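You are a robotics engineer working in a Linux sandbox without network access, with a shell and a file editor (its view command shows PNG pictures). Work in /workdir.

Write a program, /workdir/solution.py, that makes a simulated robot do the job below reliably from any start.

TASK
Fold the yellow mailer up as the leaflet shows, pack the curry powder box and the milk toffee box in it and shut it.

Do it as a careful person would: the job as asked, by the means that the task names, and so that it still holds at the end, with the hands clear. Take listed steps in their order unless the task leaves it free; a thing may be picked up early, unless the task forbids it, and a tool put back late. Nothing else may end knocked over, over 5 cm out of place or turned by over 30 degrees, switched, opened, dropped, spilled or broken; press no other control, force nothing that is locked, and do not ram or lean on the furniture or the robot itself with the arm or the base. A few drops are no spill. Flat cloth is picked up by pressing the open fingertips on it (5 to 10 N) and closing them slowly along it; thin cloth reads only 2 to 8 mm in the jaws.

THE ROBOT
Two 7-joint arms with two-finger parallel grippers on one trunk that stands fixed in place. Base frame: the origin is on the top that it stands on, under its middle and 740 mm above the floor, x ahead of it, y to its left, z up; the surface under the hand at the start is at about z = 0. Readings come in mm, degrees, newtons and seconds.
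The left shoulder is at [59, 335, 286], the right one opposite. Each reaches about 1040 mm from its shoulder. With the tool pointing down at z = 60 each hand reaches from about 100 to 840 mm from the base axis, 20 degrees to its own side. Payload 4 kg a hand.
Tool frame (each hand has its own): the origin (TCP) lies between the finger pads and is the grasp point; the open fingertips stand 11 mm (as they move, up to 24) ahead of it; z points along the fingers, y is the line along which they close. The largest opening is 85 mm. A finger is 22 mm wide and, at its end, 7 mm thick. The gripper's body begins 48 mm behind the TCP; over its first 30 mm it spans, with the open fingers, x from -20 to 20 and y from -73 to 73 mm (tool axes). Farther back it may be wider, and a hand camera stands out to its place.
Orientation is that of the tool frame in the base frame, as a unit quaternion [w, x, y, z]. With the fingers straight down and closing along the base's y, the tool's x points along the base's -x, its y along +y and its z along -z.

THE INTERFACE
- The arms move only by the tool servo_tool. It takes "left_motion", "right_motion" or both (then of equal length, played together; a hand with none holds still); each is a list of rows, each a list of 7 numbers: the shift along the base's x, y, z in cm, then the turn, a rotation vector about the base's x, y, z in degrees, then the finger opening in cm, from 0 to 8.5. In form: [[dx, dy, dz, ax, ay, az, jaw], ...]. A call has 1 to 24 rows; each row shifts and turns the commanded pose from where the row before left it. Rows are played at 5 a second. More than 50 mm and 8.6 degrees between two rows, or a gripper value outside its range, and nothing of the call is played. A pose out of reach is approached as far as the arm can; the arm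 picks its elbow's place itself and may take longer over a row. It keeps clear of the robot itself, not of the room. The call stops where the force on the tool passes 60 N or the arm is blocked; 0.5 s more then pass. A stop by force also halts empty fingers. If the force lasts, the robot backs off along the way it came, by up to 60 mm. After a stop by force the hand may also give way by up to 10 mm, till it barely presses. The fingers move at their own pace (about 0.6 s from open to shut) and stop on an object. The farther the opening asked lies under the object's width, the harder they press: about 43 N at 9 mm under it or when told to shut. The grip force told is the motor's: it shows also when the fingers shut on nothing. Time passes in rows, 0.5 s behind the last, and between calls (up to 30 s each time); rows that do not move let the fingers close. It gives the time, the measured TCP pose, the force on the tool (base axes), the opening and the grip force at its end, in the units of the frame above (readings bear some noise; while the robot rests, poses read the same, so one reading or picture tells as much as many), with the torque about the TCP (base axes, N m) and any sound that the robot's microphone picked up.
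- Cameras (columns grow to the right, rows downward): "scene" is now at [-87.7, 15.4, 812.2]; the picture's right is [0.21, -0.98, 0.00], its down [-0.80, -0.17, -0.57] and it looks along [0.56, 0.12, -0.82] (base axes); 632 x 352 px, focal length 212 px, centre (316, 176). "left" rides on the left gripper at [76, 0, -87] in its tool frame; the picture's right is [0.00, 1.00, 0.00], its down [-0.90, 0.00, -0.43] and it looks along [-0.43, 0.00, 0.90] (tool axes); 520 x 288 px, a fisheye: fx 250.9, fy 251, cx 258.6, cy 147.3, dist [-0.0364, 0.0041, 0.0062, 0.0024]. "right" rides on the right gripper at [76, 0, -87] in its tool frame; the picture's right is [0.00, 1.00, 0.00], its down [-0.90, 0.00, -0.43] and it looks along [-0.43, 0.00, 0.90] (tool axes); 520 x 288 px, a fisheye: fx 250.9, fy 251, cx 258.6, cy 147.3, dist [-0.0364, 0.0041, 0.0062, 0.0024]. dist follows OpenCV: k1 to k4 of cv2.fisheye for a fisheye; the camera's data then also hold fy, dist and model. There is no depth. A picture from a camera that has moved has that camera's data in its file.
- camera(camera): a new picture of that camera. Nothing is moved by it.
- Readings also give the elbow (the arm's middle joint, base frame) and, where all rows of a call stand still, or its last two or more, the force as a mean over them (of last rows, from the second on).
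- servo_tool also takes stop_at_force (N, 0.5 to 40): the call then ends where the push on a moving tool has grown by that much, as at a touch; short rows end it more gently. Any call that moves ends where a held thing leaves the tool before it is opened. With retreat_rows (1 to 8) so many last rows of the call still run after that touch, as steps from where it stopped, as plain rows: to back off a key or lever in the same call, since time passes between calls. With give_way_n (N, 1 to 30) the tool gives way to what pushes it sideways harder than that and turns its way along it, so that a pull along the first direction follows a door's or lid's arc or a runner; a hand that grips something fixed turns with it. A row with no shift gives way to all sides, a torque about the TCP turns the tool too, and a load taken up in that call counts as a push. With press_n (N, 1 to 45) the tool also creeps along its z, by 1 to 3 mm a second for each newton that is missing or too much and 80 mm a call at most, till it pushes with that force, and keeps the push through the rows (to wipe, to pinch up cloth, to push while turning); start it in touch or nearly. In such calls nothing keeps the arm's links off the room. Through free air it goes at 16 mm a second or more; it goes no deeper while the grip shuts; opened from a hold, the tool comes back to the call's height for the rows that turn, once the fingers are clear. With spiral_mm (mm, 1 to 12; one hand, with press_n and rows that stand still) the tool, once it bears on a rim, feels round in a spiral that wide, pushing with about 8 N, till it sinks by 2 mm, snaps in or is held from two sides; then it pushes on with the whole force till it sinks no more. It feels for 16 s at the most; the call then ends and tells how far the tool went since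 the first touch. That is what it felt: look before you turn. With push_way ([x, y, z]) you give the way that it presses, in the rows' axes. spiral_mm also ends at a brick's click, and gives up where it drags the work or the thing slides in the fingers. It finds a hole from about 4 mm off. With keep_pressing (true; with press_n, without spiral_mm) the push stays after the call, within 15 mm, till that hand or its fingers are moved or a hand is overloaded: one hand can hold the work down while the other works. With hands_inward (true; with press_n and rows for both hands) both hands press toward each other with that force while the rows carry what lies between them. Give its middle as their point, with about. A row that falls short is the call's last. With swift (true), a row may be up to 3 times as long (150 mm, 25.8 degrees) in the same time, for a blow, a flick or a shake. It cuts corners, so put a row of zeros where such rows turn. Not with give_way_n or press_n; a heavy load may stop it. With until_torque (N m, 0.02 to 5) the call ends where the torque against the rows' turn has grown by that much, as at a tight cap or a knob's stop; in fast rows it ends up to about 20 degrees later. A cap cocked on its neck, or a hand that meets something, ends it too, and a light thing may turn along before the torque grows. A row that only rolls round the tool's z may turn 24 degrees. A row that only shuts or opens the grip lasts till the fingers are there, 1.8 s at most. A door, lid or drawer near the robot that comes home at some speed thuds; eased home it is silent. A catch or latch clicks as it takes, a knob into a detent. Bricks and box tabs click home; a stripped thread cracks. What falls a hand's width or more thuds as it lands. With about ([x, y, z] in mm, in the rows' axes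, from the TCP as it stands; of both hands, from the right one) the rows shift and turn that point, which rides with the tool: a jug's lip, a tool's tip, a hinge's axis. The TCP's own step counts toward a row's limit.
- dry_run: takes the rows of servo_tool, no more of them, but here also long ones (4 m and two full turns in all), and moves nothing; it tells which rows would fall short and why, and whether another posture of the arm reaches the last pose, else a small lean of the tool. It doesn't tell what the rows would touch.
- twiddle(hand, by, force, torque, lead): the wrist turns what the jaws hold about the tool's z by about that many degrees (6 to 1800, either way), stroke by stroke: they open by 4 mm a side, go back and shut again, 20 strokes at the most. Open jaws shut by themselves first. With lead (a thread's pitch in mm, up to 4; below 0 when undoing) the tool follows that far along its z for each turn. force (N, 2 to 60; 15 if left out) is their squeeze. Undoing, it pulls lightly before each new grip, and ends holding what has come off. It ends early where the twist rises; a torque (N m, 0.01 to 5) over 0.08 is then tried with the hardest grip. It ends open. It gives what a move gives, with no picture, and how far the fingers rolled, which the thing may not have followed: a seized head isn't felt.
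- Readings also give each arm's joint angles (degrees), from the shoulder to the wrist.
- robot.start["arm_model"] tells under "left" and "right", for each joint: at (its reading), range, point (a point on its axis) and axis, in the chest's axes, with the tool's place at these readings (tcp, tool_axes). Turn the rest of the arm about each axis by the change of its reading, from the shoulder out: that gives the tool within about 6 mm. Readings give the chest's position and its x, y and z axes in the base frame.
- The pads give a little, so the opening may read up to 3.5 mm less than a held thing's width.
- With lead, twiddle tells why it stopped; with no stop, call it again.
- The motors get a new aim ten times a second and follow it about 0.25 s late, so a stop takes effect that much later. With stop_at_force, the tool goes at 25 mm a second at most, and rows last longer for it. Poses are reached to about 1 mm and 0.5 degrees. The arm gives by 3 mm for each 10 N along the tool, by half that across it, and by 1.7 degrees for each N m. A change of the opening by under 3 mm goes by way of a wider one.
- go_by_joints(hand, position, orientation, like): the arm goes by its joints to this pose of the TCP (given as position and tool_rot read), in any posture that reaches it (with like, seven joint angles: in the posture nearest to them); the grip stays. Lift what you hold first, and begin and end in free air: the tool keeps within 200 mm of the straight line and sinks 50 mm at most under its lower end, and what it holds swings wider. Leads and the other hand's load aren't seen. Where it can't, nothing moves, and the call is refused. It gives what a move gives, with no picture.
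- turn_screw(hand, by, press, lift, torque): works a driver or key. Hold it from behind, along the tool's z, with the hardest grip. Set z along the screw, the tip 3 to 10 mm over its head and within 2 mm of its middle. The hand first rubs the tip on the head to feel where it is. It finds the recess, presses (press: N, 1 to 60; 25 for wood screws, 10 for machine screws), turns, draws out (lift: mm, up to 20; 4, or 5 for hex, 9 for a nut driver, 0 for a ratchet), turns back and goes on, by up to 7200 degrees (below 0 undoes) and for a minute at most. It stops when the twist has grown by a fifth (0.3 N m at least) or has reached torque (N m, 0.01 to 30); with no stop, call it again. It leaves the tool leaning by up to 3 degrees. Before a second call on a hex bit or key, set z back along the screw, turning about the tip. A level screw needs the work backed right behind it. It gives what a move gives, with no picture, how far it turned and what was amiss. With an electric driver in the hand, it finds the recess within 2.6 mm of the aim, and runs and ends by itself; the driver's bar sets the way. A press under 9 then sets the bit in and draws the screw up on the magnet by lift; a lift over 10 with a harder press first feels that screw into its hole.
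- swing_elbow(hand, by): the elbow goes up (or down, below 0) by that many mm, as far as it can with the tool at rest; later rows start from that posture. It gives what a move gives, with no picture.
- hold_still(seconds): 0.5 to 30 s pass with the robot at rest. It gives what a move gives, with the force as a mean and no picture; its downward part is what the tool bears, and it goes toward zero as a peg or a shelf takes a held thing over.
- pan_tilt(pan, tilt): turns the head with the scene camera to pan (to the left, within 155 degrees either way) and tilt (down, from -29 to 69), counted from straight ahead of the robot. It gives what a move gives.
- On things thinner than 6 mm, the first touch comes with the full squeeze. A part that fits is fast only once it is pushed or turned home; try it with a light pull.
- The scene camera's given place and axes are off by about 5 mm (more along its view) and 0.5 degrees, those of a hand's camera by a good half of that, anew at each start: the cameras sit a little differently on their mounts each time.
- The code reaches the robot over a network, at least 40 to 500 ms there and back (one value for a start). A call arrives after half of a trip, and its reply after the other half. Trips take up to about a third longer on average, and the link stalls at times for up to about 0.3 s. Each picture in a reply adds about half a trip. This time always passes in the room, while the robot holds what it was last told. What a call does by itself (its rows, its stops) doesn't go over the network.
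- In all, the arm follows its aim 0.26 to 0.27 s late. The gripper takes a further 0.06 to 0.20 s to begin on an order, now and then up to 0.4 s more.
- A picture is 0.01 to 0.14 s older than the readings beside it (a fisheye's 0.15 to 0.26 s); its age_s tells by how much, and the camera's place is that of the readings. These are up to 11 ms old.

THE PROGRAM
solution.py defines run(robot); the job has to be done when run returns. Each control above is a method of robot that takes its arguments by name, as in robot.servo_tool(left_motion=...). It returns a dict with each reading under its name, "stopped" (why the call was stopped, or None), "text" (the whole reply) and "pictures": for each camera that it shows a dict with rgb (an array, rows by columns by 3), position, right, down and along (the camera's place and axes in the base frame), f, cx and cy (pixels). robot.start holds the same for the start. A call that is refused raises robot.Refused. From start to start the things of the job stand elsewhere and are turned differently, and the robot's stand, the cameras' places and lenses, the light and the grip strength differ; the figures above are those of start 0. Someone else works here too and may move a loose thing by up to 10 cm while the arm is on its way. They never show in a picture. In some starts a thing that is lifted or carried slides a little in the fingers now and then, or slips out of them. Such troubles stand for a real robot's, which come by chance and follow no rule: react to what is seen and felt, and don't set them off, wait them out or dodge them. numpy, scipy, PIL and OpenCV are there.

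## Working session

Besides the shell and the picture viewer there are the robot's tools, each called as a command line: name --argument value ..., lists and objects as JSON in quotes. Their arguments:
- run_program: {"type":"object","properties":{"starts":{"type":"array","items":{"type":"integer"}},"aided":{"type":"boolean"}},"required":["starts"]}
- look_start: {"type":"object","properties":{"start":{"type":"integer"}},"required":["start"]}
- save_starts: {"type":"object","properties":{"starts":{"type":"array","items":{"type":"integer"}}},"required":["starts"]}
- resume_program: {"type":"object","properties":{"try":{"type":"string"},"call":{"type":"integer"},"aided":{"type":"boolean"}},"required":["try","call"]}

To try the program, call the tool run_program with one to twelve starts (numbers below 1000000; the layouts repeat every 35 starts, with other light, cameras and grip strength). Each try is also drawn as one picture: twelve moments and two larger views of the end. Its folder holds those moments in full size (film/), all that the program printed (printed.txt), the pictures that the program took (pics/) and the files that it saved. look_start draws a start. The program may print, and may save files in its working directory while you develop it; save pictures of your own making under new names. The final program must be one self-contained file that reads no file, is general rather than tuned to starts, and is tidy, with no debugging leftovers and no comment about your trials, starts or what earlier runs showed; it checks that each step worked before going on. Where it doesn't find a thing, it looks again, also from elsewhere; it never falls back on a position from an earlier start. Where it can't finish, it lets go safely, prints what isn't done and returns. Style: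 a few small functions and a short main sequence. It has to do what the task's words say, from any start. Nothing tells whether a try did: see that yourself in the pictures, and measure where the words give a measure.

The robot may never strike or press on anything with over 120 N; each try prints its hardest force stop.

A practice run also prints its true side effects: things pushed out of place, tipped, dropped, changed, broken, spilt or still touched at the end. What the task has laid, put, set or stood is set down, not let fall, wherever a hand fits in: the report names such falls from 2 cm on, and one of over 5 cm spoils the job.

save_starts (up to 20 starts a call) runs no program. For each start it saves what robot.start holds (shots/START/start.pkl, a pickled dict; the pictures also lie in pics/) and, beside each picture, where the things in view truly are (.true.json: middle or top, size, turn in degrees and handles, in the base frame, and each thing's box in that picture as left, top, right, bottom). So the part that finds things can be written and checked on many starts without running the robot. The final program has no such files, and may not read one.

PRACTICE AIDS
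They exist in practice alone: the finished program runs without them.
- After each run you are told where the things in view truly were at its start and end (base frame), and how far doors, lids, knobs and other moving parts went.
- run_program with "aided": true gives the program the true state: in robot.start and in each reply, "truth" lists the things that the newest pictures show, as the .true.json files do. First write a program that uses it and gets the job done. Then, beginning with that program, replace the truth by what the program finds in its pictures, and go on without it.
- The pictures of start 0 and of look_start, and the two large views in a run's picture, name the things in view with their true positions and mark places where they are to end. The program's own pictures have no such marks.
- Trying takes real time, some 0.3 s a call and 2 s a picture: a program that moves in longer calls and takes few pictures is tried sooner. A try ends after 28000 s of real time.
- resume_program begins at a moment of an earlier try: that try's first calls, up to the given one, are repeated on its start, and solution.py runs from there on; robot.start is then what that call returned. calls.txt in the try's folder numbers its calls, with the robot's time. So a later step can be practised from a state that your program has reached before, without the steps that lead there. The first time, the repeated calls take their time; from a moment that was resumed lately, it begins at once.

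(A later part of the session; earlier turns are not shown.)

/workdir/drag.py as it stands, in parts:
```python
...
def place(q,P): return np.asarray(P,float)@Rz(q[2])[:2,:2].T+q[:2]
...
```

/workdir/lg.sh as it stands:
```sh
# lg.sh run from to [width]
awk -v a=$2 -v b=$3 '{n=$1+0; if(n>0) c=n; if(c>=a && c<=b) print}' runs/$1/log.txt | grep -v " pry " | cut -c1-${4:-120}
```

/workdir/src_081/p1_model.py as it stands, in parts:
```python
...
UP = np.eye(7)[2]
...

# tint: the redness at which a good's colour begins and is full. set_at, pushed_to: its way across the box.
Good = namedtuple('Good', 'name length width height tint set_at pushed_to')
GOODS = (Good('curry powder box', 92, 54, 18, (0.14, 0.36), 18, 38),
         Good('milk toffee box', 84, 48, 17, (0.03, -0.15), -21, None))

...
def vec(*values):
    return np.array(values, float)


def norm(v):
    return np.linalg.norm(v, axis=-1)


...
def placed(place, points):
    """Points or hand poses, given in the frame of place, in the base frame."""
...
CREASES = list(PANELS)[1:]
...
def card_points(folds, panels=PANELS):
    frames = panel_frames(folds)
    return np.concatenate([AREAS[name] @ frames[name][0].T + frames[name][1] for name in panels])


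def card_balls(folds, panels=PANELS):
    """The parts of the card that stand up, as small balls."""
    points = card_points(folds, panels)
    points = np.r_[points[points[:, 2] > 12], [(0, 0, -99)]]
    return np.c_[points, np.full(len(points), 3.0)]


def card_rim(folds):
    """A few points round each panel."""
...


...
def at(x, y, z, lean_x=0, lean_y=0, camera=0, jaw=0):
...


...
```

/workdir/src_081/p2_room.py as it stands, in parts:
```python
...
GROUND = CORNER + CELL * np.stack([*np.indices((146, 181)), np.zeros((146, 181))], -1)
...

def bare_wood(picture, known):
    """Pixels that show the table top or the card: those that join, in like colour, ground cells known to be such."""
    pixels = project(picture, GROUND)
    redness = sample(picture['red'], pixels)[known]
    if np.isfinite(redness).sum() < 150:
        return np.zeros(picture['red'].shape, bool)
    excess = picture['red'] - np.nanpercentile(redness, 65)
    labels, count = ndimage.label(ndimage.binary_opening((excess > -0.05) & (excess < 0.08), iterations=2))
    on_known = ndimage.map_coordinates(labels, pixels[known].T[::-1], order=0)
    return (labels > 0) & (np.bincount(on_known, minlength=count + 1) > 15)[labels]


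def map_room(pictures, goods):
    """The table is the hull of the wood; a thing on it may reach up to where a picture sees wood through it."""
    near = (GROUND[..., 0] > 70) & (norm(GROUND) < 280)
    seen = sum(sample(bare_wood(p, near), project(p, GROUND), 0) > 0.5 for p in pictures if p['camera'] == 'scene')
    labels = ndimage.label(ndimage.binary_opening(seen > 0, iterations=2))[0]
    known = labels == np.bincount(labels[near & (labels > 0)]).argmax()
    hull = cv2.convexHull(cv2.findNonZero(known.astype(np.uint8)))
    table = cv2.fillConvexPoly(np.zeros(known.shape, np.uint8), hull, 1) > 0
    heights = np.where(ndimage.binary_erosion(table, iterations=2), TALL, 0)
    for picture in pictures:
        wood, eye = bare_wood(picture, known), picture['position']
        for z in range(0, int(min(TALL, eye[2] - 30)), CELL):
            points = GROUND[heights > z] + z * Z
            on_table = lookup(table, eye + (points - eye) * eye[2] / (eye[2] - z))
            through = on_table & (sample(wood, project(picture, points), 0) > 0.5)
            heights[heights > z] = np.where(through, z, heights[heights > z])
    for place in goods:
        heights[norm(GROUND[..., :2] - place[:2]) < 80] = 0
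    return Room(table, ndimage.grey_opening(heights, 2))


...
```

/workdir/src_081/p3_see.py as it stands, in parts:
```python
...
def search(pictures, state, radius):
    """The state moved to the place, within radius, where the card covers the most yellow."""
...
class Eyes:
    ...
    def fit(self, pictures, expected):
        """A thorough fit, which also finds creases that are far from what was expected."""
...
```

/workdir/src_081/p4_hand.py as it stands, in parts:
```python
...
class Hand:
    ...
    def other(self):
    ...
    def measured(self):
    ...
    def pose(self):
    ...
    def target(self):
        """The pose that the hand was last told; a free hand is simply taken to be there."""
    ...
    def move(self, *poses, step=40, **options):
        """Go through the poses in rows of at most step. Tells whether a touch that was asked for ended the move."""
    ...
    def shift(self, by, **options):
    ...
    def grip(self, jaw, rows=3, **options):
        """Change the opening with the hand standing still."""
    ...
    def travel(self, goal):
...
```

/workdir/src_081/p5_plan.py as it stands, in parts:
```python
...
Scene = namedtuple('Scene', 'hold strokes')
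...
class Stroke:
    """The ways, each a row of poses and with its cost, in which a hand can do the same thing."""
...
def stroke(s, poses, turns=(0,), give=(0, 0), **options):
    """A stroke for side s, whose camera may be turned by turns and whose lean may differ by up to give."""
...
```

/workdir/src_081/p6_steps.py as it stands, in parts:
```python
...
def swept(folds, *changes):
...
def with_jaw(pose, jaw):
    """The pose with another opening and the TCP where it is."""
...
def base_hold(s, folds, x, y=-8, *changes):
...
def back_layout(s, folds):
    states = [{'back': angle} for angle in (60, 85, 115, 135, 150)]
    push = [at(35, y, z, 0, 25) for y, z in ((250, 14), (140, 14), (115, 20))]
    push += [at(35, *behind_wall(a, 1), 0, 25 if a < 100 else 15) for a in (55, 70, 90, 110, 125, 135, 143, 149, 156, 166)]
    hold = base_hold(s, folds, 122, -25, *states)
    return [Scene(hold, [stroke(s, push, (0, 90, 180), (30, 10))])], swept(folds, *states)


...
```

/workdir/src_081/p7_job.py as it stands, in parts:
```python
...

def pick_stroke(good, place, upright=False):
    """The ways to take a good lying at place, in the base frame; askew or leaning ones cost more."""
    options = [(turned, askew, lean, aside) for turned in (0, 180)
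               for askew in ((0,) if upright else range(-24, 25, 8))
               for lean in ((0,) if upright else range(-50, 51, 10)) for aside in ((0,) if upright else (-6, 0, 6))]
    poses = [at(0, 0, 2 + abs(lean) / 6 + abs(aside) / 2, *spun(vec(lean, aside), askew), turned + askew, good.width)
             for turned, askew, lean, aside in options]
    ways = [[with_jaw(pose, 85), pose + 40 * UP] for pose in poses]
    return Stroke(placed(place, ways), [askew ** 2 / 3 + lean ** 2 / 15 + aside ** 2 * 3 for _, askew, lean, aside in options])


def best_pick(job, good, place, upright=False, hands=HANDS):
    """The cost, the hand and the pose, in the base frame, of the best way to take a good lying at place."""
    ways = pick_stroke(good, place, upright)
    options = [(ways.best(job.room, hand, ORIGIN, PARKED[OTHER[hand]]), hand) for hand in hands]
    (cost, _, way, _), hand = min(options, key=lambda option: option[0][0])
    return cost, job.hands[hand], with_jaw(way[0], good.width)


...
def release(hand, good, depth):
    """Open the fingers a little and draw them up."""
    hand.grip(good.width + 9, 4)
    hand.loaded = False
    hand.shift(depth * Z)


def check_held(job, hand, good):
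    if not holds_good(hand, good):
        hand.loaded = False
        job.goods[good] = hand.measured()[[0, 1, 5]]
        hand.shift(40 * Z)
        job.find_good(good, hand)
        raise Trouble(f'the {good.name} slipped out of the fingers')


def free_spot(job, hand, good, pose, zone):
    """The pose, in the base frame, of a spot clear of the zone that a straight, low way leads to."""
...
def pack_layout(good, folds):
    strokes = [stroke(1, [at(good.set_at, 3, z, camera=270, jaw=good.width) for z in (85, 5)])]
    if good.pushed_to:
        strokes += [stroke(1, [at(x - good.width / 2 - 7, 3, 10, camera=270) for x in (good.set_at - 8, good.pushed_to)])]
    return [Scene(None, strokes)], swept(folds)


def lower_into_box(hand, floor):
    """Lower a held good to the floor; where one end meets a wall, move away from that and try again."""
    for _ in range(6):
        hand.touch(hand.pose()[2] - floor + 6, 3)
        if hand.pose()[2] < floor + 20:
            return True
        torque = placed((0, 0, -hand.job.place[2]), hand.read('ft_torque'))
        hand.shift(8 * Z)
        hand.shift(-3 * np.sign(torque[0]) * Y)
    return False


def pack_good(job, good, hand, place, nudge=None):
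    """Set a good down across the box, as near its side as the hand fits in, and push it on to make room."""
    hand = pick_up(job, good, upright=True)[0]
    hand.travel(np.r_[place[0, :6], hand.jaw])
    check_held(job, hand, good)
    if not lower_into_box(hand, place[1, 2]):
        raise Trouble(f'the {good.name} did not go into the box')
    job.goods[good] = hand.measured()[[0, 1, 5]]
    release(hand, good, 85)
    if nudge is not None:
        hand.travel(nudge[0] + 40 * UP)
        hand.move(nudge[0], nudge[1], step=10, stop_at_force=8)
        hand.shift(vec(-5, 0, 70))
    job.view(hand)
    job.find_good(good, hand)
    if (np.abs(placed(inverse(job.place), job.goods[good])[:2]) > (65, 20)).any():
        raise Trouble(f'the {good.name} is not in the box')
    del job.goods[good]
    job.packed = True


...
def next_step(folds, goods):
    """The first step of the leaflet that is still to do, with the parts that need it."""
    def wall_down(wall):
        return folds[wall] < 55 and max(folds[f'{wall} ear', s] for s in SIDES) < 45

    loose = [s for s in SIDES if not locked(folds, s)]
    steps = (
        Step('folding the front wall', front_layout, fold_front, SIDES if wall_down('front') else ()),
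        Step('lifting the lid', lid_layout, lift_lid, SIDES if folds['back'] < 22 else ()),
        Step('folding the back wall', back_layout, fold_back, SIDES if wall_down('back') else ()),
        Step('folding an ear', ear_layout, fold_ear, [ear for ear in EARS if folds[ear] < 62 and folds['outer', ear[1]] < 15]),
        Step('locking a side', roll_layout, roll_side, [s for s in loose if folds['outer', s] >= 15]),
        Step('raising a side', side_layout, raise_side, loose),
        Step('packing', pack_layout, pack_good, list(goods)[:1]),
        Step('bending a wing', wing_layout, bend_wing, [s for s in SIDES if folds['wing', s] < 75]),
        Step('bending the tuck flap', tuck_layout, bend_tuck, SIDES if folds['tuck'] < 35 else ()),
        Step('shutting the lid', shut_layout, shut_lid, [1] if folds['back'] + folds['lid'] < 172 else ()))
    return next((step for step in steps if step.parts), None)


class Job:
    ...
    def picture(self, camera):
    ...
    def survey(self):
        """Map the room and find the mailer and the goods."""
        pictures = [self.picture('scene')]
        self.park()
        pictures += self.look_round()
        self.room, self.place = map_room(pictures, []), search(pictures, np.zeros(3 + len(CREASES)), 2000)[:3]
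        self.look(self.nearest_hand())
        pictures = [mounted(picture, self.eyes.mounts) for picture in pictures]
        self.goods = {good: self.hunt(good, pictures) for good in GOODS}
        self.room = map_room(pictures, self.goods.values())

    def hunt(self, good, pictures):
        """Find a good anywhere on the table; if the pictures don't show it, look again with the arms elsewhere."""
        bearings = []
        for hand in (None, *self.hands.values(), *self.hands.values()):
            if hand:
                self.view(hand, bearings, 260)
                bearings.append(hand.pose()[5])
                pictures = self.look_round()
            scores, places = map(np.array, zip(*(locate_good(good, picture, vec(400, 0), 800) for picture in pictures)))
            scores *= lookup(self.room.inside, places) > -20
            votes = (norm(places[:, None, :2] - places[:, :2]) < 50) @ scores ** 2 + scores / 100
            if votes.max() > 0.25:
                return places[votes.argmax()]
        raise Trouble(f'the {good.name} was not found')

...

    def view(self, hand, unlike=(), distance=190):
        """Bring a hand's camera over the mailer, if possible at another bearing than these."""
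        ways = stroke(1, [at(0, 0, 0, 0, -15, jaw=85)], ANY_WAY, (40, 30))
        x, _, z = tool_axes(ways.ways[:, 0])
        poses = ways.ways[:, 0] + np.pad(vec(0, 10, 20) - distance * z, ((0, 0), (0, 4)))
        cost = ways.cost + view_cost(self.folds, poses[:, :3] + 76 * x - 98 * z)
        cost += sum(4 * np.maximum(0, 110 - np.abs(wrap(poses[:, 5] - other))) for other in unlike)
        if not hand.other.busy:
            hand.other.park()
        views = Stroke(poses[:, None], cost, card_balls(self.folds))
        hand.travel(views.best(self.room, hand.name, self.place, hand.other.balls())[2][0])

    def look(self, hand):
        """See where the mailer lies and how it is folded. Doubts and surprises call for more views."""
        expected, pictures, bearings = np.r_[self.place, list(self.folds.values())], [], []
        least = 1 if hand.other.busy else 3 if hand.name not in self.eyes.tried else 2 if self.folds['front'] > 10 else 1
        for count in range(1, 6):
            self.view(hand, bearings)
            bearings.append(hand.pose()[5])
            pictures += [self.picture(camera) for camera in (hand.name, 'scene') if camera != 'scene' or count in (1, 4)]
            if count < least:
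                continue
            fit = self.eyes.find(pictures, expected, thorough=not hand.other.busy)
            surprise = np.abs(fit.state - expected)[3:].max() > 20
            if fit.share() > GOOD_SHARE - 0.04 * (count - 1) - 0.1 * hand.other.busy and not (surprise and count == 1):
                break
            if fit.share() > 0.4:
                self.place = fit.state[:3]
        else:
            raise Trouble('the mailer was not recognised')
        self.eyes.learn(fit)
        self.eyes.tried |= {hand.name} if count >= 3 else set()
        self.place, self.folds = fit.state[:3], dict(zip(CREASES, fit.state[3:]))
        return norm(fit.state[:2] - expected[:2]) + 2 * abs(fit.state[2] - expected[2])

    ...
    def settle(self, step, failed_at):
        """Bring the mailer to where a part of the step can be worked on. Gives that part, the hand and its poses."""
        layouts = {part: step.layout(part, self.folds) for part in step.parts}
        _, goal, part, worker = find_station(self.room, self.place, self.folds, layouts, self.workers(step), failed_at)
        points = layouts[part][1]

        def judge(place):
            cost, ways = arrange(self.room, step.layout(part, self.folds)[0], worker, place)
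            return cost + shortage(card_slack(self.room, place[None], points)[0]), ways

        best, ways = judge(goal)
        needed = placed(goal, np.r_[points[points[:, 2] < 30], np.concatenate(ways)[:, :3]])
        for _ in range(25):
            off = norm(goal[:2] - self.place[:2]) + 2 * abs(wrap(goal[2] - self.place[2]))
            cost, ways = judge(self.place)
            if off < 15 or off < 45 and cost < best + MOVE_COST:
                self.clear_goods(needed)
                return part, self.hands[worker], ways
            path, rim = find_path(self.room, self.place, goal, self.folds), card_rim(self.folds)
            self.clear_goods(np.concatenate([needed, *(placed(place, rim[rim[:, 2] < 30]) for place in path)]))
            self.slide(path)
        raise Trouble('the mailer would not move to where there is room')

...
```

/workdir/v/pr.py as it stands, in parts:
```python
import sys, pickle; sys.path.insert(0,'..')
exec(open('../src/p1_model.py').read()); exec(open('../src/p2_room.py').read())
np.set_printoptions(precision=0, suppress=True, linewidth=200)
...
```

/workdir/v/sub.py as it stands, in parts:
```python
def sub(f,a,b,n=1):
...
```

View /workdir/v/a.png

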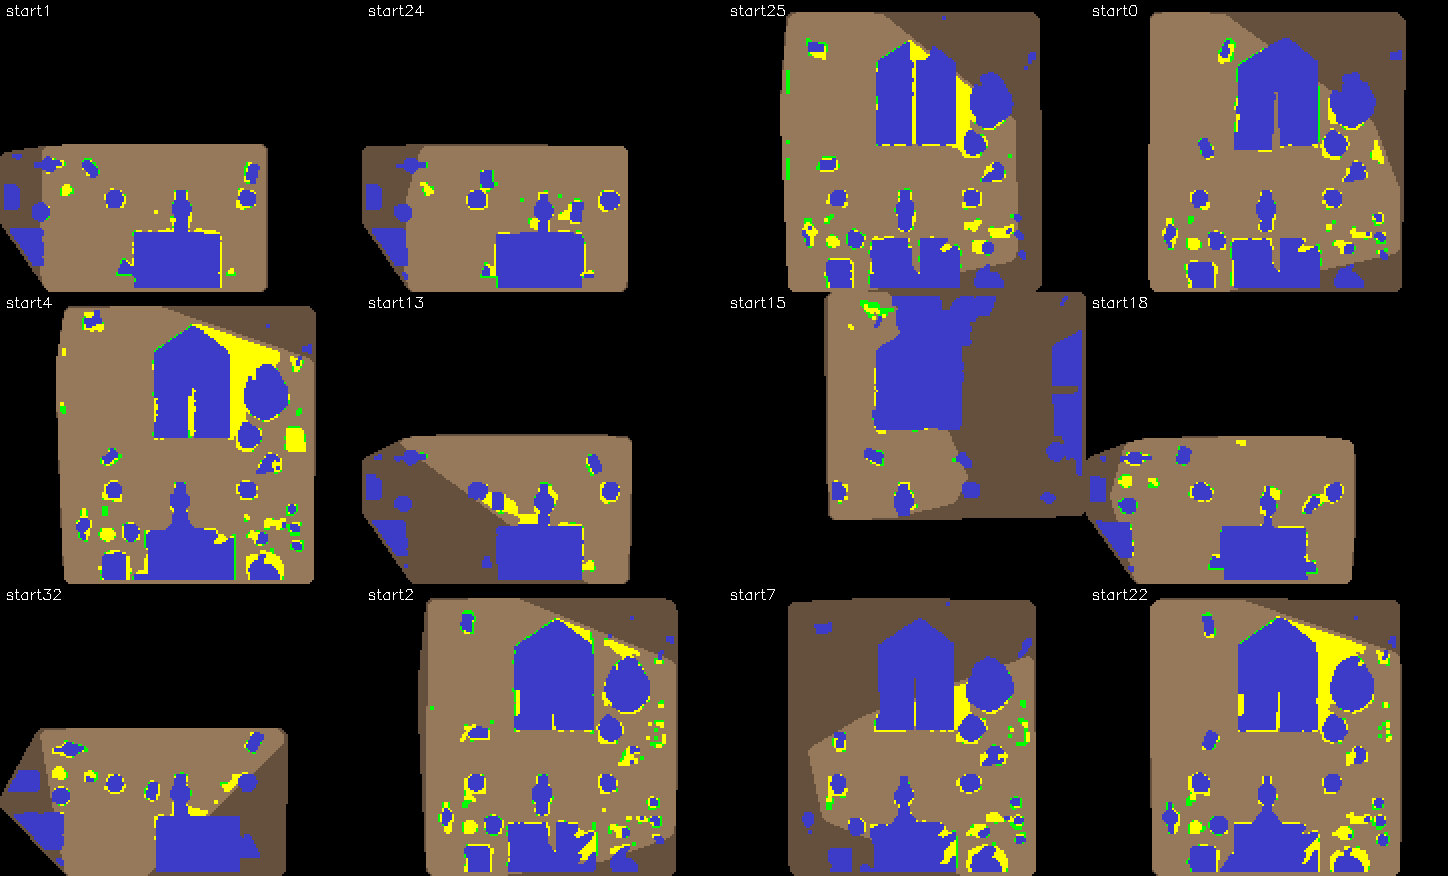

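```bash
cd /workdir/v; cat > e2.py <<'E'
from sub import sub
sub('p2_room.py', '''def bare_wood(picture, known):
    """Pixels that show the table top or the card: those that join, in like colour, ground cells known to be such."""''',
'''def bare_wood(picture, known, contrast=np.inf):
    """Pixels that show the table top or the card: those that join, in like colour, ground cells known to be such."""''')
sub('p2_room.py', '''    labels, count = ndimage.label(ndimage.binary_opening((excess > -0.05) & (excess < 0.08), iterations=2))
''', '''    calm = ndimage.gaussian_gradient_magnitude(np.log(picture['bright'] + 30), 0.8) < contrast
    labels, count = ndimage.label(ndimage.binary_opening(calm & (excess > -0.05) & (excess < 0.08), iterations=2))
''')
sub('p2_room.py', '''def map_room(pictures, goods):
    """The table is the hull of the wood; a thing on it may reach up to where a picture sees wood through it."""
''', '''def map_room(pictures, own):
    """The table is the hull of the wood; a thing on it may reach up to where a picture sees wood through it.

    Shiny things mirror the wood and only show by their rims. Whatever is seen near the points own is the job's."""
''')
sub('p2_room.py', "ndimage.binary_erosion(table, iterations=2)", "ndimage.binary_erosion(table, iterations=3)")
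sub('p2_room.py', "bare_wood(picture, known), picture", "bare_wood(picture, known, 0.06), picture")
sub('p2_room.py', '''    for place in goods:
        heights[norm(GROUND[..., :2] - place[:2]) < 80] = 0
''', '''    heights[cKDTree(own[:, :2]).query(GROUND[..., :2])[0] < 30] = 0
''')
sub('p7_job.py', '''        self.room, self.place = map_room(pictures, []), search(pictures, np.zeros(3 + len(CREASES)), 2000)[:3]
''', '''        self.place = search(pictures, np.zeros(3 + len(CREASES)), 2000)[:3]
        self.room = map_room(pictures, placed(self.place, card_points(self.folds)))
''')
sub('p7_job.py', '''        self.room = map_room(pictures, self.goods.values())
''', '''        self.room = map_room(pictures, np.concatenate([placed(self.place, card_points(self.folds)), *map(round_good, self.goods.values())]))
''')
sub('p7_job.py', '''def pick_stroke(good, place, upright=False):
    """The ways to take a good lying at place, in the base frame; askew or leaning ones cost more."""
''', '''def round_good(place):
    """Points that cover a good lying at place."""
    return placed(place, [(x, y, 0) for x in (-44, 0, 44) for y in (-26, 26)])


def pick_stroke(good, place, card, upright):
    """The ways to take a good lying at place, in the base frame; askew or leaning ones cost more."""
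''')
sub('p7_job.py', "at(0, 0, 2 + abs(lean) / 6", "at(0, 0, 2 + 5 * upright + abs(lean) / 6")
sub('p7_job.py', '''    return Stroke(placed(place, ways), [askew ** 2 / 3 + lean ** 2 / 15 + aside ** 2 * 3 for _, askew, lean, aside in options])
''', '''    cost = [askew ** 2 / 3 + lean ** 2 / 15 + aside ** 2 * 3 for _, askew, lean, aside in options]
    return Stroke(placed(place, ways), cost, card)
''')
sub('p7_job.py', "ways = pick_stroke(good, place, upright)", "ways = pick_stroke(good, place, placed(job.place, card_balls(job.folds)), upright)")
sub('p7_job.py', "[[with_jaw(pose, 85), pose + 40 * UP] for", "[[with_jaw(pose, 85), with_jaw(pose, 85) + 70 * UP] for")
sub('p7_job.py', "hand.grip(good.width + 9, 4)", "hand.grip(good.width + 7, 4)")
sub('p7_job.py', '''    strokes = [stroke(1, [at(good.set_at, 3, z, camera=270, jaw=good.width) for z in (85, 5)])]
    if good.pushed_to:
        strokes += [stroke(1, [at(x - good.width / 2 - 7, 3, 10, camera=270) for x in (good.set_at - 8, good.pushed_to)])]
    return [Scene(None, strokes)], swept(folds)
''', '''    """The goods lie side by side, clear of where the wings come down; the hand leans to keep off the side wall."""
    lower = stroke(good.side, [at(35, 1, z, -15, 0, 270, good.width) for z in (92, 16)])
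    return [Scene(None, [lower])], swept(folds)
''')
sub('p7_job.py', "if hand.pose()[2] < floor + 20:", "if hand.pose()[2] < floor + 12:")
sub('p7_job.py', '''def pack_good(job, good, hand, place, nudge=None):
    """Set a good down across the box, as near its side as the hand fits in, and push it on to make room."""
''', '''def pack_good(job, good, hand, place):
    """Set a good down across the box and against its back, so that the tuck flap finds room."""
''')
sub('p7_job.py', '''    job.goods[good] = hand.measured()[[0, 1, 5]]
    release(hand, good, 85)
    if nudge is not None:
        hand.travel(nudge[0] + 40 * UP)
        hand.move(nudge[0], nudge[1], step=10, stop_at_force=8)
        hand.shift(vec(-5, 0, 70))
''', '''    hand.move(hand.target() + at(0, 0, 1.5), hand.target() + at(0, 6, 1.5), step=3)
    job.goods[good] = hand.measured()[[0, 1, 5]]
    release(hand, good, 85)
''')
sub('p1_model.py', "# tint: the redness at which a good's colour begins and is full. set_at, pushed_to: its way across the box.", "# tint: the redness at which a good's colour begins and is full. side: the half of the box that it goes in.")
sub('p1_model.py', "tint set_at pushed_to", "tint side")
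sub('p1_model.py', "(0.14, 0.36), 18, 38)", "(0.14, 0.36), 1)")
sub('p1_model.py', "(0.03, -0.15), -21, None)", "(0.03, -0.15), -1)")
sub('p7_job.py', "np.r_[points[points[:, 2] < 30], np.concatenate(ways)[:, :3]]", "np.r_[points, np.concatenate(ways)[:, :3]]")
sub('p7_job.py', '''    def view(self, hand, unlike=(), distance=190):
        """Bring a hand's camera over the mailer, if possible at another bearing than these."""
''', '''    def view(self, hand, unlike=(), height=195):
        """Bring a hand's camera over the mailer, if possible at another bearing than these."""
        if not hand.other.busy:  # the mailer may have shifted, so stay above all of it
            height = max(height, card_rim(self.folds)[:, 2].max() + 22)
''')
sub('p7_job.py', "vec(0, 10, 20) - distance * z,", "vec(0, 10, 20) + (height - 20) * z / z[:, 2:],")
sub('p7_job.py', "self.view(hand, bearings, 260)", "self.view(hand, bearings, 270)")
sub('p7_job.py', '''            pictures += [self.picture(camera) for camera in (hand.name, 'scene') if camera != 'scene' or count in (1, 4)]
''', '''            pictures += [self.picture(camera) for camera in (hand.name, 'scene')[:1 if pictures else 2]]
''')
sub('p7_job.py', '''                self.place = fit.state[:3]
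        else:''', '''                self.place = fit.state[:3]
            else:
                pictures = []
        else:''')
sub('p6_steps.py', "base_hold(s, folds, 122, -25, *states)", "base_hold(s, folds, 138, -30, *states)")
sub('p7_job.py', "folds['wing', s] < 75", "folds['wing', s] < 80")
E
python e2.py; cd ..; ./b.sh False; grep -n "def placed" -A10 src/p1_model.py | head -3; ./lg.sh 081_start12 291 470 150 | grep -vE "travel|grip" | cut -c1-170 | head -50
```

```text
78:def placed(place, points):
79-    """Points or hand poses, given in the frame of place, in the base frame."""
80-    place, points = np.asarray(place, float), np.asarray(points, float)
291 LOOK [431 423 -304] F=89 B=67 L=8 fe+=-43 be+=64 fe-=-44 be-=-11 | v2 s0.90 4s e(0.7,-1.5,0.2)
291 AT fold ear [431 423 -304] ('front ear', 1) left [-30 0 135] [0 -25 270] t=622 cpu=0
300 touch R[-34 -8 8] f[-0 1 2] |
307 LOOK [434 429 -304] F=89 B=68 L=8 fe+=-42 be+=64 fe-=-44 be-=-11 | v1 s0.89 0s e(0.0,-1.6,0.0)
312 fold_ear L[81 -27 30] f[1 -0 2] | fe+=114 F=81 m[-9 2 0 0]
>> stopped in row 16 (right hand): the force on the tool passed its limit at 60 N (the readings are from after the stop); the commanded pose is now th
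folding an ear: the left arm was stopped in row 16 (right hand): the force on the tool passed its limit at 60 N (the readings are from after the stop)
313 let_go L[81 -28 35] f[1 1 0] | fe+=111
314 let_go L[80 -28 85] f[0 -0 0] | fe+=75
315 let_go R[-39 -4 12] f[-0 0 0] |
316 let_go R[-40 -4 85] f[-1 -0 -1] |
331 LOOK [426 423 -305] F=81 B=68 L=8 fe+=75 be+=64 fe-=-43 be-=-10 | v2 s0.89 5s e(-0.1,-1.2,-0.5)
336 pinch_front L[-0 -52 31] f[-0 0 -0] j2.9 | F=90
337 slide L[-43 -40 31] f[-1 -0 3] j2.9 | m[-56 10 15 0]
339 slide L[0 -51 84] f[-0 -1 0] j50.2 | m[-1 -0 -0 0]
349 LOOK [385 382 -290] F=90 B=69 L=8 fe+=77 be+=63 fe-=-44 be-=-10 | v2 s0.88 2s e(0.6,-1.4,-0.4)
349 AT fold ear [385 382 -290] ('front ear', -1) right [10 10 0] [-5 -25 -90] t=748 cpu=7
366 LOOK [385 382 -289] F=90 B=69 L=8 fe+=79 be+=64 fe-=-43 be-=-11 | v3 s0.92 6s e(0.2,-0.9,-0.6)
375 touch L[35 -8 5] f[-1 1 2] |
383 LOOK [386 382 -290] F=90 B=69 L=8 fe+=79 be+=64 fe-=-43 be-=-10 | v1 s0.91 0s e(-0.2,-0.3,-0.5)
387 fold_ear R[-60 -37 27] f[-1 0 0] | fe-=164 F=78
388 fold_ear R[-60 -16 27] f[-1 -0 0] | fe-=137
389 fold_ear R[-71 -16 82] f[-0 -1 -1] | fe-=85
390 let_go L[36 -8 5] f[0 1 15] |
391 let_go L[34 -6 79] f[1 0 0] |
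405 LOOK [386 382 -290] F=79 B=69 L=8 fe+=78 be+=65 fe-=83 be-=-10 | v2 s0.71 9s e(0.4,-0.4,-0.3)
405 AT fold ear [386 382 -290] ('back ear', -1) right [20 0 0] [-33 -6 -145] t=873 cpu=0
414 touch L[35 -8 7] f[1 -0 2] |
422 LOOK [386 382 -290] F=79 B=69 L=8 fe+=78 be+=65 fe-=84 be-=-10 | v1 s0.83 0s e(0.3,-0.6,-0.3)
429 fold_ear R[-53 45 38] f[-0 -0 0] | be-=157 B=62
>> the right upper arm leant on something, up to 44 N
430 fold_ear R[-52 29 40] f[-0 -0 0] | be-=140
>> the right upper arm leant on something, up to 50 N
431 fold_ear R[-67 33 80] f[1 1 0] | be-=80
>> the right upper arm leant on something, up to 50 N
432 let_go L[35 -8 6] f[1 3 14] |
433 let_go L[34 -8 77] f[-0 -1 0] |
449 LOOK [386 382 -290] F=78 B=63 L=9 fe+=77 be+=64 fe-=83 be-=81 | v2 s0.88 5s e(0.0,-0.7,-0.3)
449 AT rais side [386 382 -290] 1 left [-10 0 225] [0 0 0] [25 0 270] t=988 cpu=0
454 touch R[-35 -9 5] f[0 0 1] |
461 LOOK [388 385 -290] F=78 B=64 L=9 fe+=74 be+=63 fe-=82 be-=80 | v1 s0.74 0s e(0.2,-1.4,-0.3)
466 touch L[234 -25 -3] f[-1 -0 -0] |
```

```bash
cd /workdir; ./lg.sh 081_start12 524 591 170 | grep -vE "travel|pinch" | cut -c1-150 | head -36; echo; for s in 25 12 3 4 1; do grep -E "click|AT lock" runs/081_start$s/log.txt -B1 | grep -E "AT lock|click|grip" | awk '/AT lock/{printf "\n%s: ",$1} !/AT lock/{printf "%s ",substr($0,1,60)}'; done | cut -c1-200
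```

```text
524 LOOK [305 387 -259] F=90 B=64 L=11 fe+=83 be+=63 o+=29 i+=21 fe-=83 be-=82 | v2 s0.84 8s e(-0.3,-1.6,0.2)
524 AT lock side [305 387 -259] 1 left [0 -3 270] [25 -6 270] [0 -20 270] [0 -3 270] t=1134 cpu=11
533 stand_wall R[-85 16 21] f[0 0 1] j2.9 | be-=90 B=66 m[0 0 0 0]
534 stand_wall R[-84 10 11] f[-1 0 10] j3.4 | B=82 m[2 -0 1 0]
535 grip R[-84 9 8] f[-2 0 14] j3.4 | B=86 L=3 fe+=76
548 LOOK [304 389 -258] F=90 B=87 fe+=75 be+=62 o+=11 i+=20 fe-=83 be-=82 | v3 s0.74 6s e(0.7,-0.7,-0.6) !L=-6
553 roll_side L[163 -4 74] f[0 -0 0] j55.1 |
554 roll_side L[79 -3 35] f[-1 -2 0] j28.7 | fe+=81
555 roll_side L[84 27 27] f[0 -1 -0] j14.5 | be-=86 fe+=87 be+=57 fe-=82 o+=5 B=90 m[4 4 3 0]
556 grip L[85 27 27] f[2 -1 -0] j3.6 | fe+=94
557 grip L[85 27 28] f[1 -0 -0] j12.0 | fe+=88
558 touch L[85 26 10] f[2 -1 7] j12.0 |
559 grip L[86 26 9] f[-0 1 24] j12.4 | o+=0
560 grip L[86 26 9] f[2 1 27] j3.7 | fe+=93 o+=4
561 grip L[87 26 8] f[2 0 24] j12.8 | fe+=90
563 grip L[87 26 8] f[3 2 31] j12.6 | F=92
571 roll_side L[87 25 8] f[3 -0 25] j12.4 |
572 grip L[87 24 10] f[0 1 1] j23.9 | fe+=79 be+=54
573 roll_side L[85 -14 70] f[1 0 -0] j24.0 | fe+=75 F=88
574 grip R[-83 9 2] f[-0 1 15] j28.2 | be-=80 o+=13 B=83
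575 let_go R[-84 8 3] f[2 -0 9] j27.6 |
576 let_go R[-89 12 77] f[-0 1 -2] j26.7 | L=-2 m[2 4 2 0]
591 LOOK [299 390 -255] F=88 B=84 fe+=89 be+=53 o+=13 t+=7 i+=13 fe-=81 be-=79 | v2 s0.86 6s e(-0.7,-1.0,-0.7) !fe+=75
591 AT fold ear [299 390 -255] ('back ear', 1) left [-20 0 225] [28 -6 325] t=1303 cpu=3


622: 650 grip L[87 23 11] f[-1 1 28] j11.2 | i+=87 t+=93 >> heard: click 
753: 786 grip L[-86 24 10] f[0 -2 27] j11.1 | i-=86 t-=94 m[-3 -2 >> heard: click 
524: 
691: 721 grip L[86 24 11] f[2 -0 28] j11.5 | i+=88 t+=93 >> heard: click 
822: 857 grip L[-88 25 11] f[2 -2 29] j11.1 | i-=86 t-=94 >> heard: click 
589: 617 grip L[90 20 10] f[3 2 26] j12.1 | i+=90 t+=91 F=88 >> heard: click 
721: 752 grip L[-88 25 11] f[-0 -2 25] j11.0 | i-=87 t-=94 >> heard: click 
681: 709 grip L[87 24 11] f[2 -0 26] j11.3 | i+=88 t+=92 >> heard: click 
813: 844 grip L[-86 26 11] f[3 -3 26] j10.6 | i-=93 t-=88 >> heard: click 
776: 805 grip R[-87 25 11] f[-2 2 28] j11.8 | i-=86 t-=94 >> heard: click 
907: 935 grip L[85 24 11] f[-1 1 26] j10.6 | i+=92 t+=88 >> heard: click 
```

```bash
cd /workdir; for s in 25 12 3 4 1 24; do awk -v s=$s '/AT fold ear.*back/{on=1; printf "\n%s %s %s %s %s | %s |", s,$1,$8,$10,$11,prev} /LOOK/{match($0,/B=[0-9]+/); prev=substr($0,RSTART,RLENGTH); if(on==2){match($0,/be[+-]=[-0-9]+.*be[+-]=[-0-9]+/); printf " => %s", substr($0,RSTART,RLENGTH); on=0}} on&&/fold_ear/{on=2; x=$0; sub(/.*fold_ear /,"",x); gsub(/f\[[^]]*\]/,"",x); printf " %s",x}' runs/081_start$s/log.txt; done | sed -E 's/ (fe|w|o|t|i)[+-]=[-0-9]+//g; s/m\[[^]]*\]//g' | cut -c1-200; grep -h "AT fold ear.*back" runs/081_start{25,12,3,4,1,24}/log.txt | grep -oE "\[[-0-9 ]*\] t=" | tr '\n' ' '
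```

```text
25 317 ('back 1) left | B=86 | L[58 49 25]  | be+=172 B=62 L[58 33 26]  | be+=150 L[66 33 81]  | be+=90 => be+=89 be-=-10
25 511 ('back -1) right | B=70 | R[-56 49 25]  | be-=172 B=63 R[-57 33 25]  | be-=151 R[-68 34 79]  | be-=90 => be+=90 be-=89
12 251 ('back 1) left | B=87 | L[62 38 35]  j5.0 | be+=119 B=92 be-=-10 L=2  L[63 37 34]  j5.0 | L[69 38 73]  j4.3 | be+=103 F=89 B=68 be-=-5 L=9  => be+=64 be-=-11
12 405 ('back -1) right | B=69 | R[-53 45 38]  | be-=157 B=62 R[-52 29 40]  | be-=140 R[-67 33 80]  | be-=80 => be+=64 be-=81
12 591 ('back 1) left | B=84 | L[58 48 25]  | be+=172 B=64 be-=75 L[58 33 25]  | be+=152 L[66 35 82]  | be+=92 => be+=90 be-=77
3 276 ('back 1) left | B=76 | L[58 48 25]  | be+=171 B=64 L[58 33 26]  | be+=151 L[67 34 80]  | be+=89 => be+=88 be-=-11
3 471 ('back -1) right | B=68 | R[-57 48 26]  | be-=170 B=64 L=12 R[-58 33 25]  | be-=149 R[-67 33 80]  | be-=88 => be+=88 be-=87
4 306 ('back -1) left | B=84 | L[-58 47 23]  | be-=172 B=59 L[-58 32 24]  | be-=152 L[-68 32 81]  | be-=94 B=64 => be+=-10 be-=93
4 486 ('back 1) left | B=71 | L[57 49 23]  | be+=-8 B=57 L[57 34 23]  | L[67 34 78]  | => be+=-7 be-=93
4 559 ('back 1) left | B=59 | L[57 48 25]  | be+=159 B=61 L[57 33 26]  | be+=141 L[67 34 79]  | be+=82 => be+=83 be-=93
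1 314 ('back 1) left | B=84 | L[56 48 25]  | be+=-21 L[56 33 25]  | L[66 34 79]  | => be+=-22 be-=-19
1 406 ('back 1) left | B=73 | L[57 48 24]  | be+=-9 B=57 be-=-9 L[57 33 25]  | L[67 32 79]  | => be+=-10 be-=-10
1 519 ('back 1) left | B=65 | L[57 48 26]  | be+=170 L[57 32 25]  | be+=150 L[68 32 80]  | be+=88 => be+=87 be-=-13
1 680 ('back -1) right | B=65 | R[-58 47 25]  | be-=165 B=58 R[-57 32 24]  | be-=148 R[-66 33 79]  | be-=85 => be+=87 be-=86
24 408 ('back 1) right | B=84 | R[57 48 25]  | be+=171 B=64 R[58 33 25]  | be+=150 R[69 33 79]  | be+=90 => be+=89 be-=-14
[33 -6 325] t= [-28 -6 -145] t= [33 -6 325] t= [-33 -6 -145] t= [28 -6 325] t= [28 -6 325] t= [-33 -6 -145] t= [-28 -6 -145] t= [28 -6 325] t= [38 -6 325] t= [28 -6 325] t= [33 -6 325] t= [33 -6 325] t= [-33 -6 -145] t= [33 -6 325] t= 
```

```bash
cd /workdir; ./lg.sh 081_start12 251 276 150 | cut -c1-150 | tail -9; echo; ./lg.sh 081_start1 314 345 150 | cut -c1-150 | tail -12; echo; ./lg.sh 081_start1 406 432 150 | tail -10;  echo; ./lg.sh 081_start4 486 512 150 | tail -10
```

```text
262 grip R[-30 -6 7] f[-12 -4 28] | m[6 0 0 0]
267 LOOK [438 418 -312] F=80 B=86 L=10 fe+=-43 be+=-14 fe-=-44 be-=-14 | v1 s0.88 0s e(0.3,-0.8,0.2)
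269 grip L[131 85 26] f[2 -3 0] j5.7 | be+=2 B=43 be-=-5 m[1 3 2 0]
271 fold_ear L[62 38 35] f[5 -13 17] j5.0 | be+=119 B=92 be-=-10 L=2 m[3 18 12 0]
272 fold_ear L[63 37 34] f[6 6 19] j5.0 |
273 fold_ear L[69 38 73] f[3 4 -11] j4.3 | be+=103 F=89 o-=8 fe-=-45 B=68 be-=-5 L=9 m[7 10 7 8]
274 grip L[70 37 74] f[0 0 -0] j27.9 | be+=63 o-=1 fe-=-43 be-=-11 m[4 9 8 0]
275 let_go R[-31 -5 7] f[0 1 23] |
276 let_go R[-41 -9 58] f[0 -0 0] | w-=-3 m[-0 7 8 0]

314 LOOK [239 164 366] F=89 B=84 fe+=-43 be+=-20 fe-=-42 be-=-19 | v2 s0.92 2s e(-0.4,-0.5,-0.7)
314 AT fold ear [239 164 366] ('back ear', 1) left [-20 -10 225] [28 -6 325] t=681 cpu=11
319 touch R[-35 -9 7] f[-1 0 1] | F=85
326 LOOK [240 164 366] F=84 B=83 fe+=-43 be+=-20 fe-=-42 be-=-20 | v1 s0.90 0s e(-1.0,0.3,-0.7)
328 grip L[130 92 26] f[1 0 1] | be+=-43 B=72
330 fold_ear L[56 48 25] f[-0 1 1] | be+=-21
331 fold_ear L[56 33 25] f[-0 0 1] |
332 fold_ear L[66 34 79] f[1 0 0] |
333 let_go R[-35 -8 7] f[-2 -3 17] |
334 let_go R[-36 -8 76] f[0 0 0] |

406 LOOK [262 168 435] F=84 B=73 fe+=68 be+=-19 fe-=-41 be-=-17 | v2 s0.91 1s e(-0.8,0.5,-0.3)
406 AT fold ear [262 168 435] ('back ear', 1) left [-20 0 225] [33 -6 325] t=874 cpu=1
415 touch R[-35 -9 6] f[-0 0 1] |
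422 LOOK [262 168 435] F=83 B=73 fe+=67 be+=-19 fe-=-42 be-=-17 | v1 s0.86 0s e(0.0,0.7,-0.3)
424 grip L[130 98 26] f[0 -1 1] | be+=-4 B=37 be-=-4 m[1 4 2 0]
426 fold_ear L[57 48 24] f[1 -0 1] | be+=-9 B=57 be-=-9
427 fold_ear L[57 33 25] f[0 1 -1] |
428 fold_ear L[67 32 79] f[-0 1 -0] |
429 let_go R[-33 -7 5] f[-2 2 18] |
430 let_go R[-38 -9 74] f[0 0 0] | m[-1 4 2 0]

486 AT fold ear [398 294 20] ('back ear', 1) left [-20 0 180] [28 -6 325] t=1193 cpu=7
495 touch R[-35 -8 7] f[-1 0 1] | F=86
497 grip R[-33 -6 6] f[-8 -9 29] | m[1 4 0 0]
502 LOOK [399 297 20] F=85 B=72 L=10 fe+=87 be+=-8 fe-=77 be-=93 | v1 s0.86 0s e(-0.4,2.0,0.1)
504 grip L[130 93 26] f[-1 -0 0] | be+=-4 B=38 m[-0 5 1 0]
506 fold_ear L[57 49 23] f[-1 1 0] | be+=-8 B=57
507 fold_ear L[57 34 23] f[-0 0 -0] |
508 fold_ear L[67 34 78] f[-0 0 1] |
509 let_go R[-34 -6 6] f[-1 -1 20] |
510 let_go R[-38 -10 71] f[0 1 0] |
```

```bash
cd /workdir; ./lg.sh 081_start1 371 395 150 | tail -9; ./lg.sh 081_start4 349 376 150 | tail -8; echo; ./lg.sh 081_start4 989 1013 170 | cut -c1-170| tail -10; echo;  ./lg.sh 081_start12 1176 1240 150 | grep -vE "travel|grip" | cut -c1-190 | tail -14
```

```text
371 LOOK [260 184 441] F=89 B=73 fe+=-42 be+=-19 fe-=-42 be-=-18 | v2 s0.88 1s e(0.4,-0.2,-0.6)
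371 AT fold ear [260 184 441] ('front ear', 1) left [-20 0 225] [10 -25 270] t=806 cpu=10
376 touch R[-36 -9 6] f[-1 -1 2] |
383 LOOK [261 185 441] F=88 B=73 fe+=-42 be+=-19 fe-=-42 be-=-18 | v1 s0.87 0s e(0.1,1.1,-0.7)
388 fold_ear L[60 -36 27] f[2 1 0] | fe+=127 F=88 be-=-17 m[-18 -3 -6 0]
389 fold_ear L[59 -17 26] f[1 -0 0] | fe+=114
390 fold_ear L[70 -15 82] f[0 0 0] | F=84 fe+=64
391 let_go R[-37 -9 5] f[-7 -0 18] |
392 let_go R[-38 -6 77] f[-0 -0 0] |
358 touch R[35 -8 8] f[-1 -1 1] |
360 grip R[31 -8 6] f[11 1 28] | m[-4 -2 -0 0]
365 LOOK [380 410 -118] F=88 B=65 L=10 fe+=-43 be+=-9 fe-=-43 be-=93 | v1 s0.81 0s e(-1.4,-2.6,-0.2)
371 fold_ear L[-61 -35 28] f[-1 1 -0] | fe-=146 F=81 B=67 be+=-9 m[12 1 3 0]
372 fold_ear L[-59 -17 26] f[-0 -0 -1] | fe-=127
373 fold_ear L[-69 -17 83] f[0 1 -0] | fe-=76
374 let_go R[35 -8 6] f[5 1 21] |
375 let_go R[40 -8 64] f[1 -1 0] | m[14 -0 3 0]

989 LOOK [374 262 221] F=89 B=85 fe+=90 be+=90 o+=89 t+=82 i+=97 fe-=90 be-=90 o-=90 t-=82 i-=97 | v2 s0.77 3s e(-0.0,-2.3,0.0)
989 AT bend wing [374 262 221] -1 left [25 0 0] [7 19 150] t=2379 cpu=7
999 pinch_front R[46 -51 41] f[0 1 0] j2.8 | m[1 1 0 0]
1004 LOOK [375 260 221] F=90 B=84 fe+=90 be+=90 o+=89 t+=82 i+=97 fe-=90 be-=90 o-=90 t-=82 i-=97 | v1 s0.76 0s e(1.2,-2.1,0.2)
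1009 bend_wing L[-77 31 103] f[-30 5 18] | w-=36 t-=95 i-=85 L=28 m[20 -5 -3 3]
1010 bend_wing L[-71 40 104] f[-31 5 21] | w-=46 m[31 2 -10 3]
1012 bend_wing L[-104 34 90] f[-0 -1 -1] | w-=28 m[11 -3 0 1]
1013 bend_wing L[-118 34 170] f[0 -0 -0] | w-=24 B=91 L=9

1204 touch L[-0 -26 81] f[0 2 3] |
1206 shut_lid L[-0 -25 110] f[0 0 1] |
1207 let_go R[-0 63 21] f[1 -0 0] |
1208 let_go R[-1 64 85] f[0 0 0] |
1226 LOOK [520 237 34] F=95 B=83 L=86 T=92 fe+=90 be+=90 w+=96 o+=89 t+=82 i+=97 fe-=90 be-=90 w-=88 o-=89 t-=82 i-=97 | v2 s0.78 12s e(0.8,-1.4,0.0)
1226 AT shut lid [520 237 34] 1 right [0 30 45] [-5 -29 0] [-10 0 0] t=2745 cpu=0
1230 shut_lid L[1 63 14] f[-0 0 0] |
1236 LOOK [516 243 214] F=95 B=88 L=86 T=92 fe+=90 be+=90 w+=96 o+=89 t+=82 i+=97 fe-=90 be-=90 w-=88 o-=89 t-=82 i-=97 | v1 s0.75 1s e(-0.1,9.1,179.8
refused go_by_joints it found no way there; nothing moved
refused go_by_joints it found no way there; nothing moved
refused go_by_joints it found no way there; nothing moved
refused go_by_joints it found no way there; nothing moved
refused go_by_joints it found no way there; nothing moved
shutting the lid: the right hand fell short: there is no free way
```

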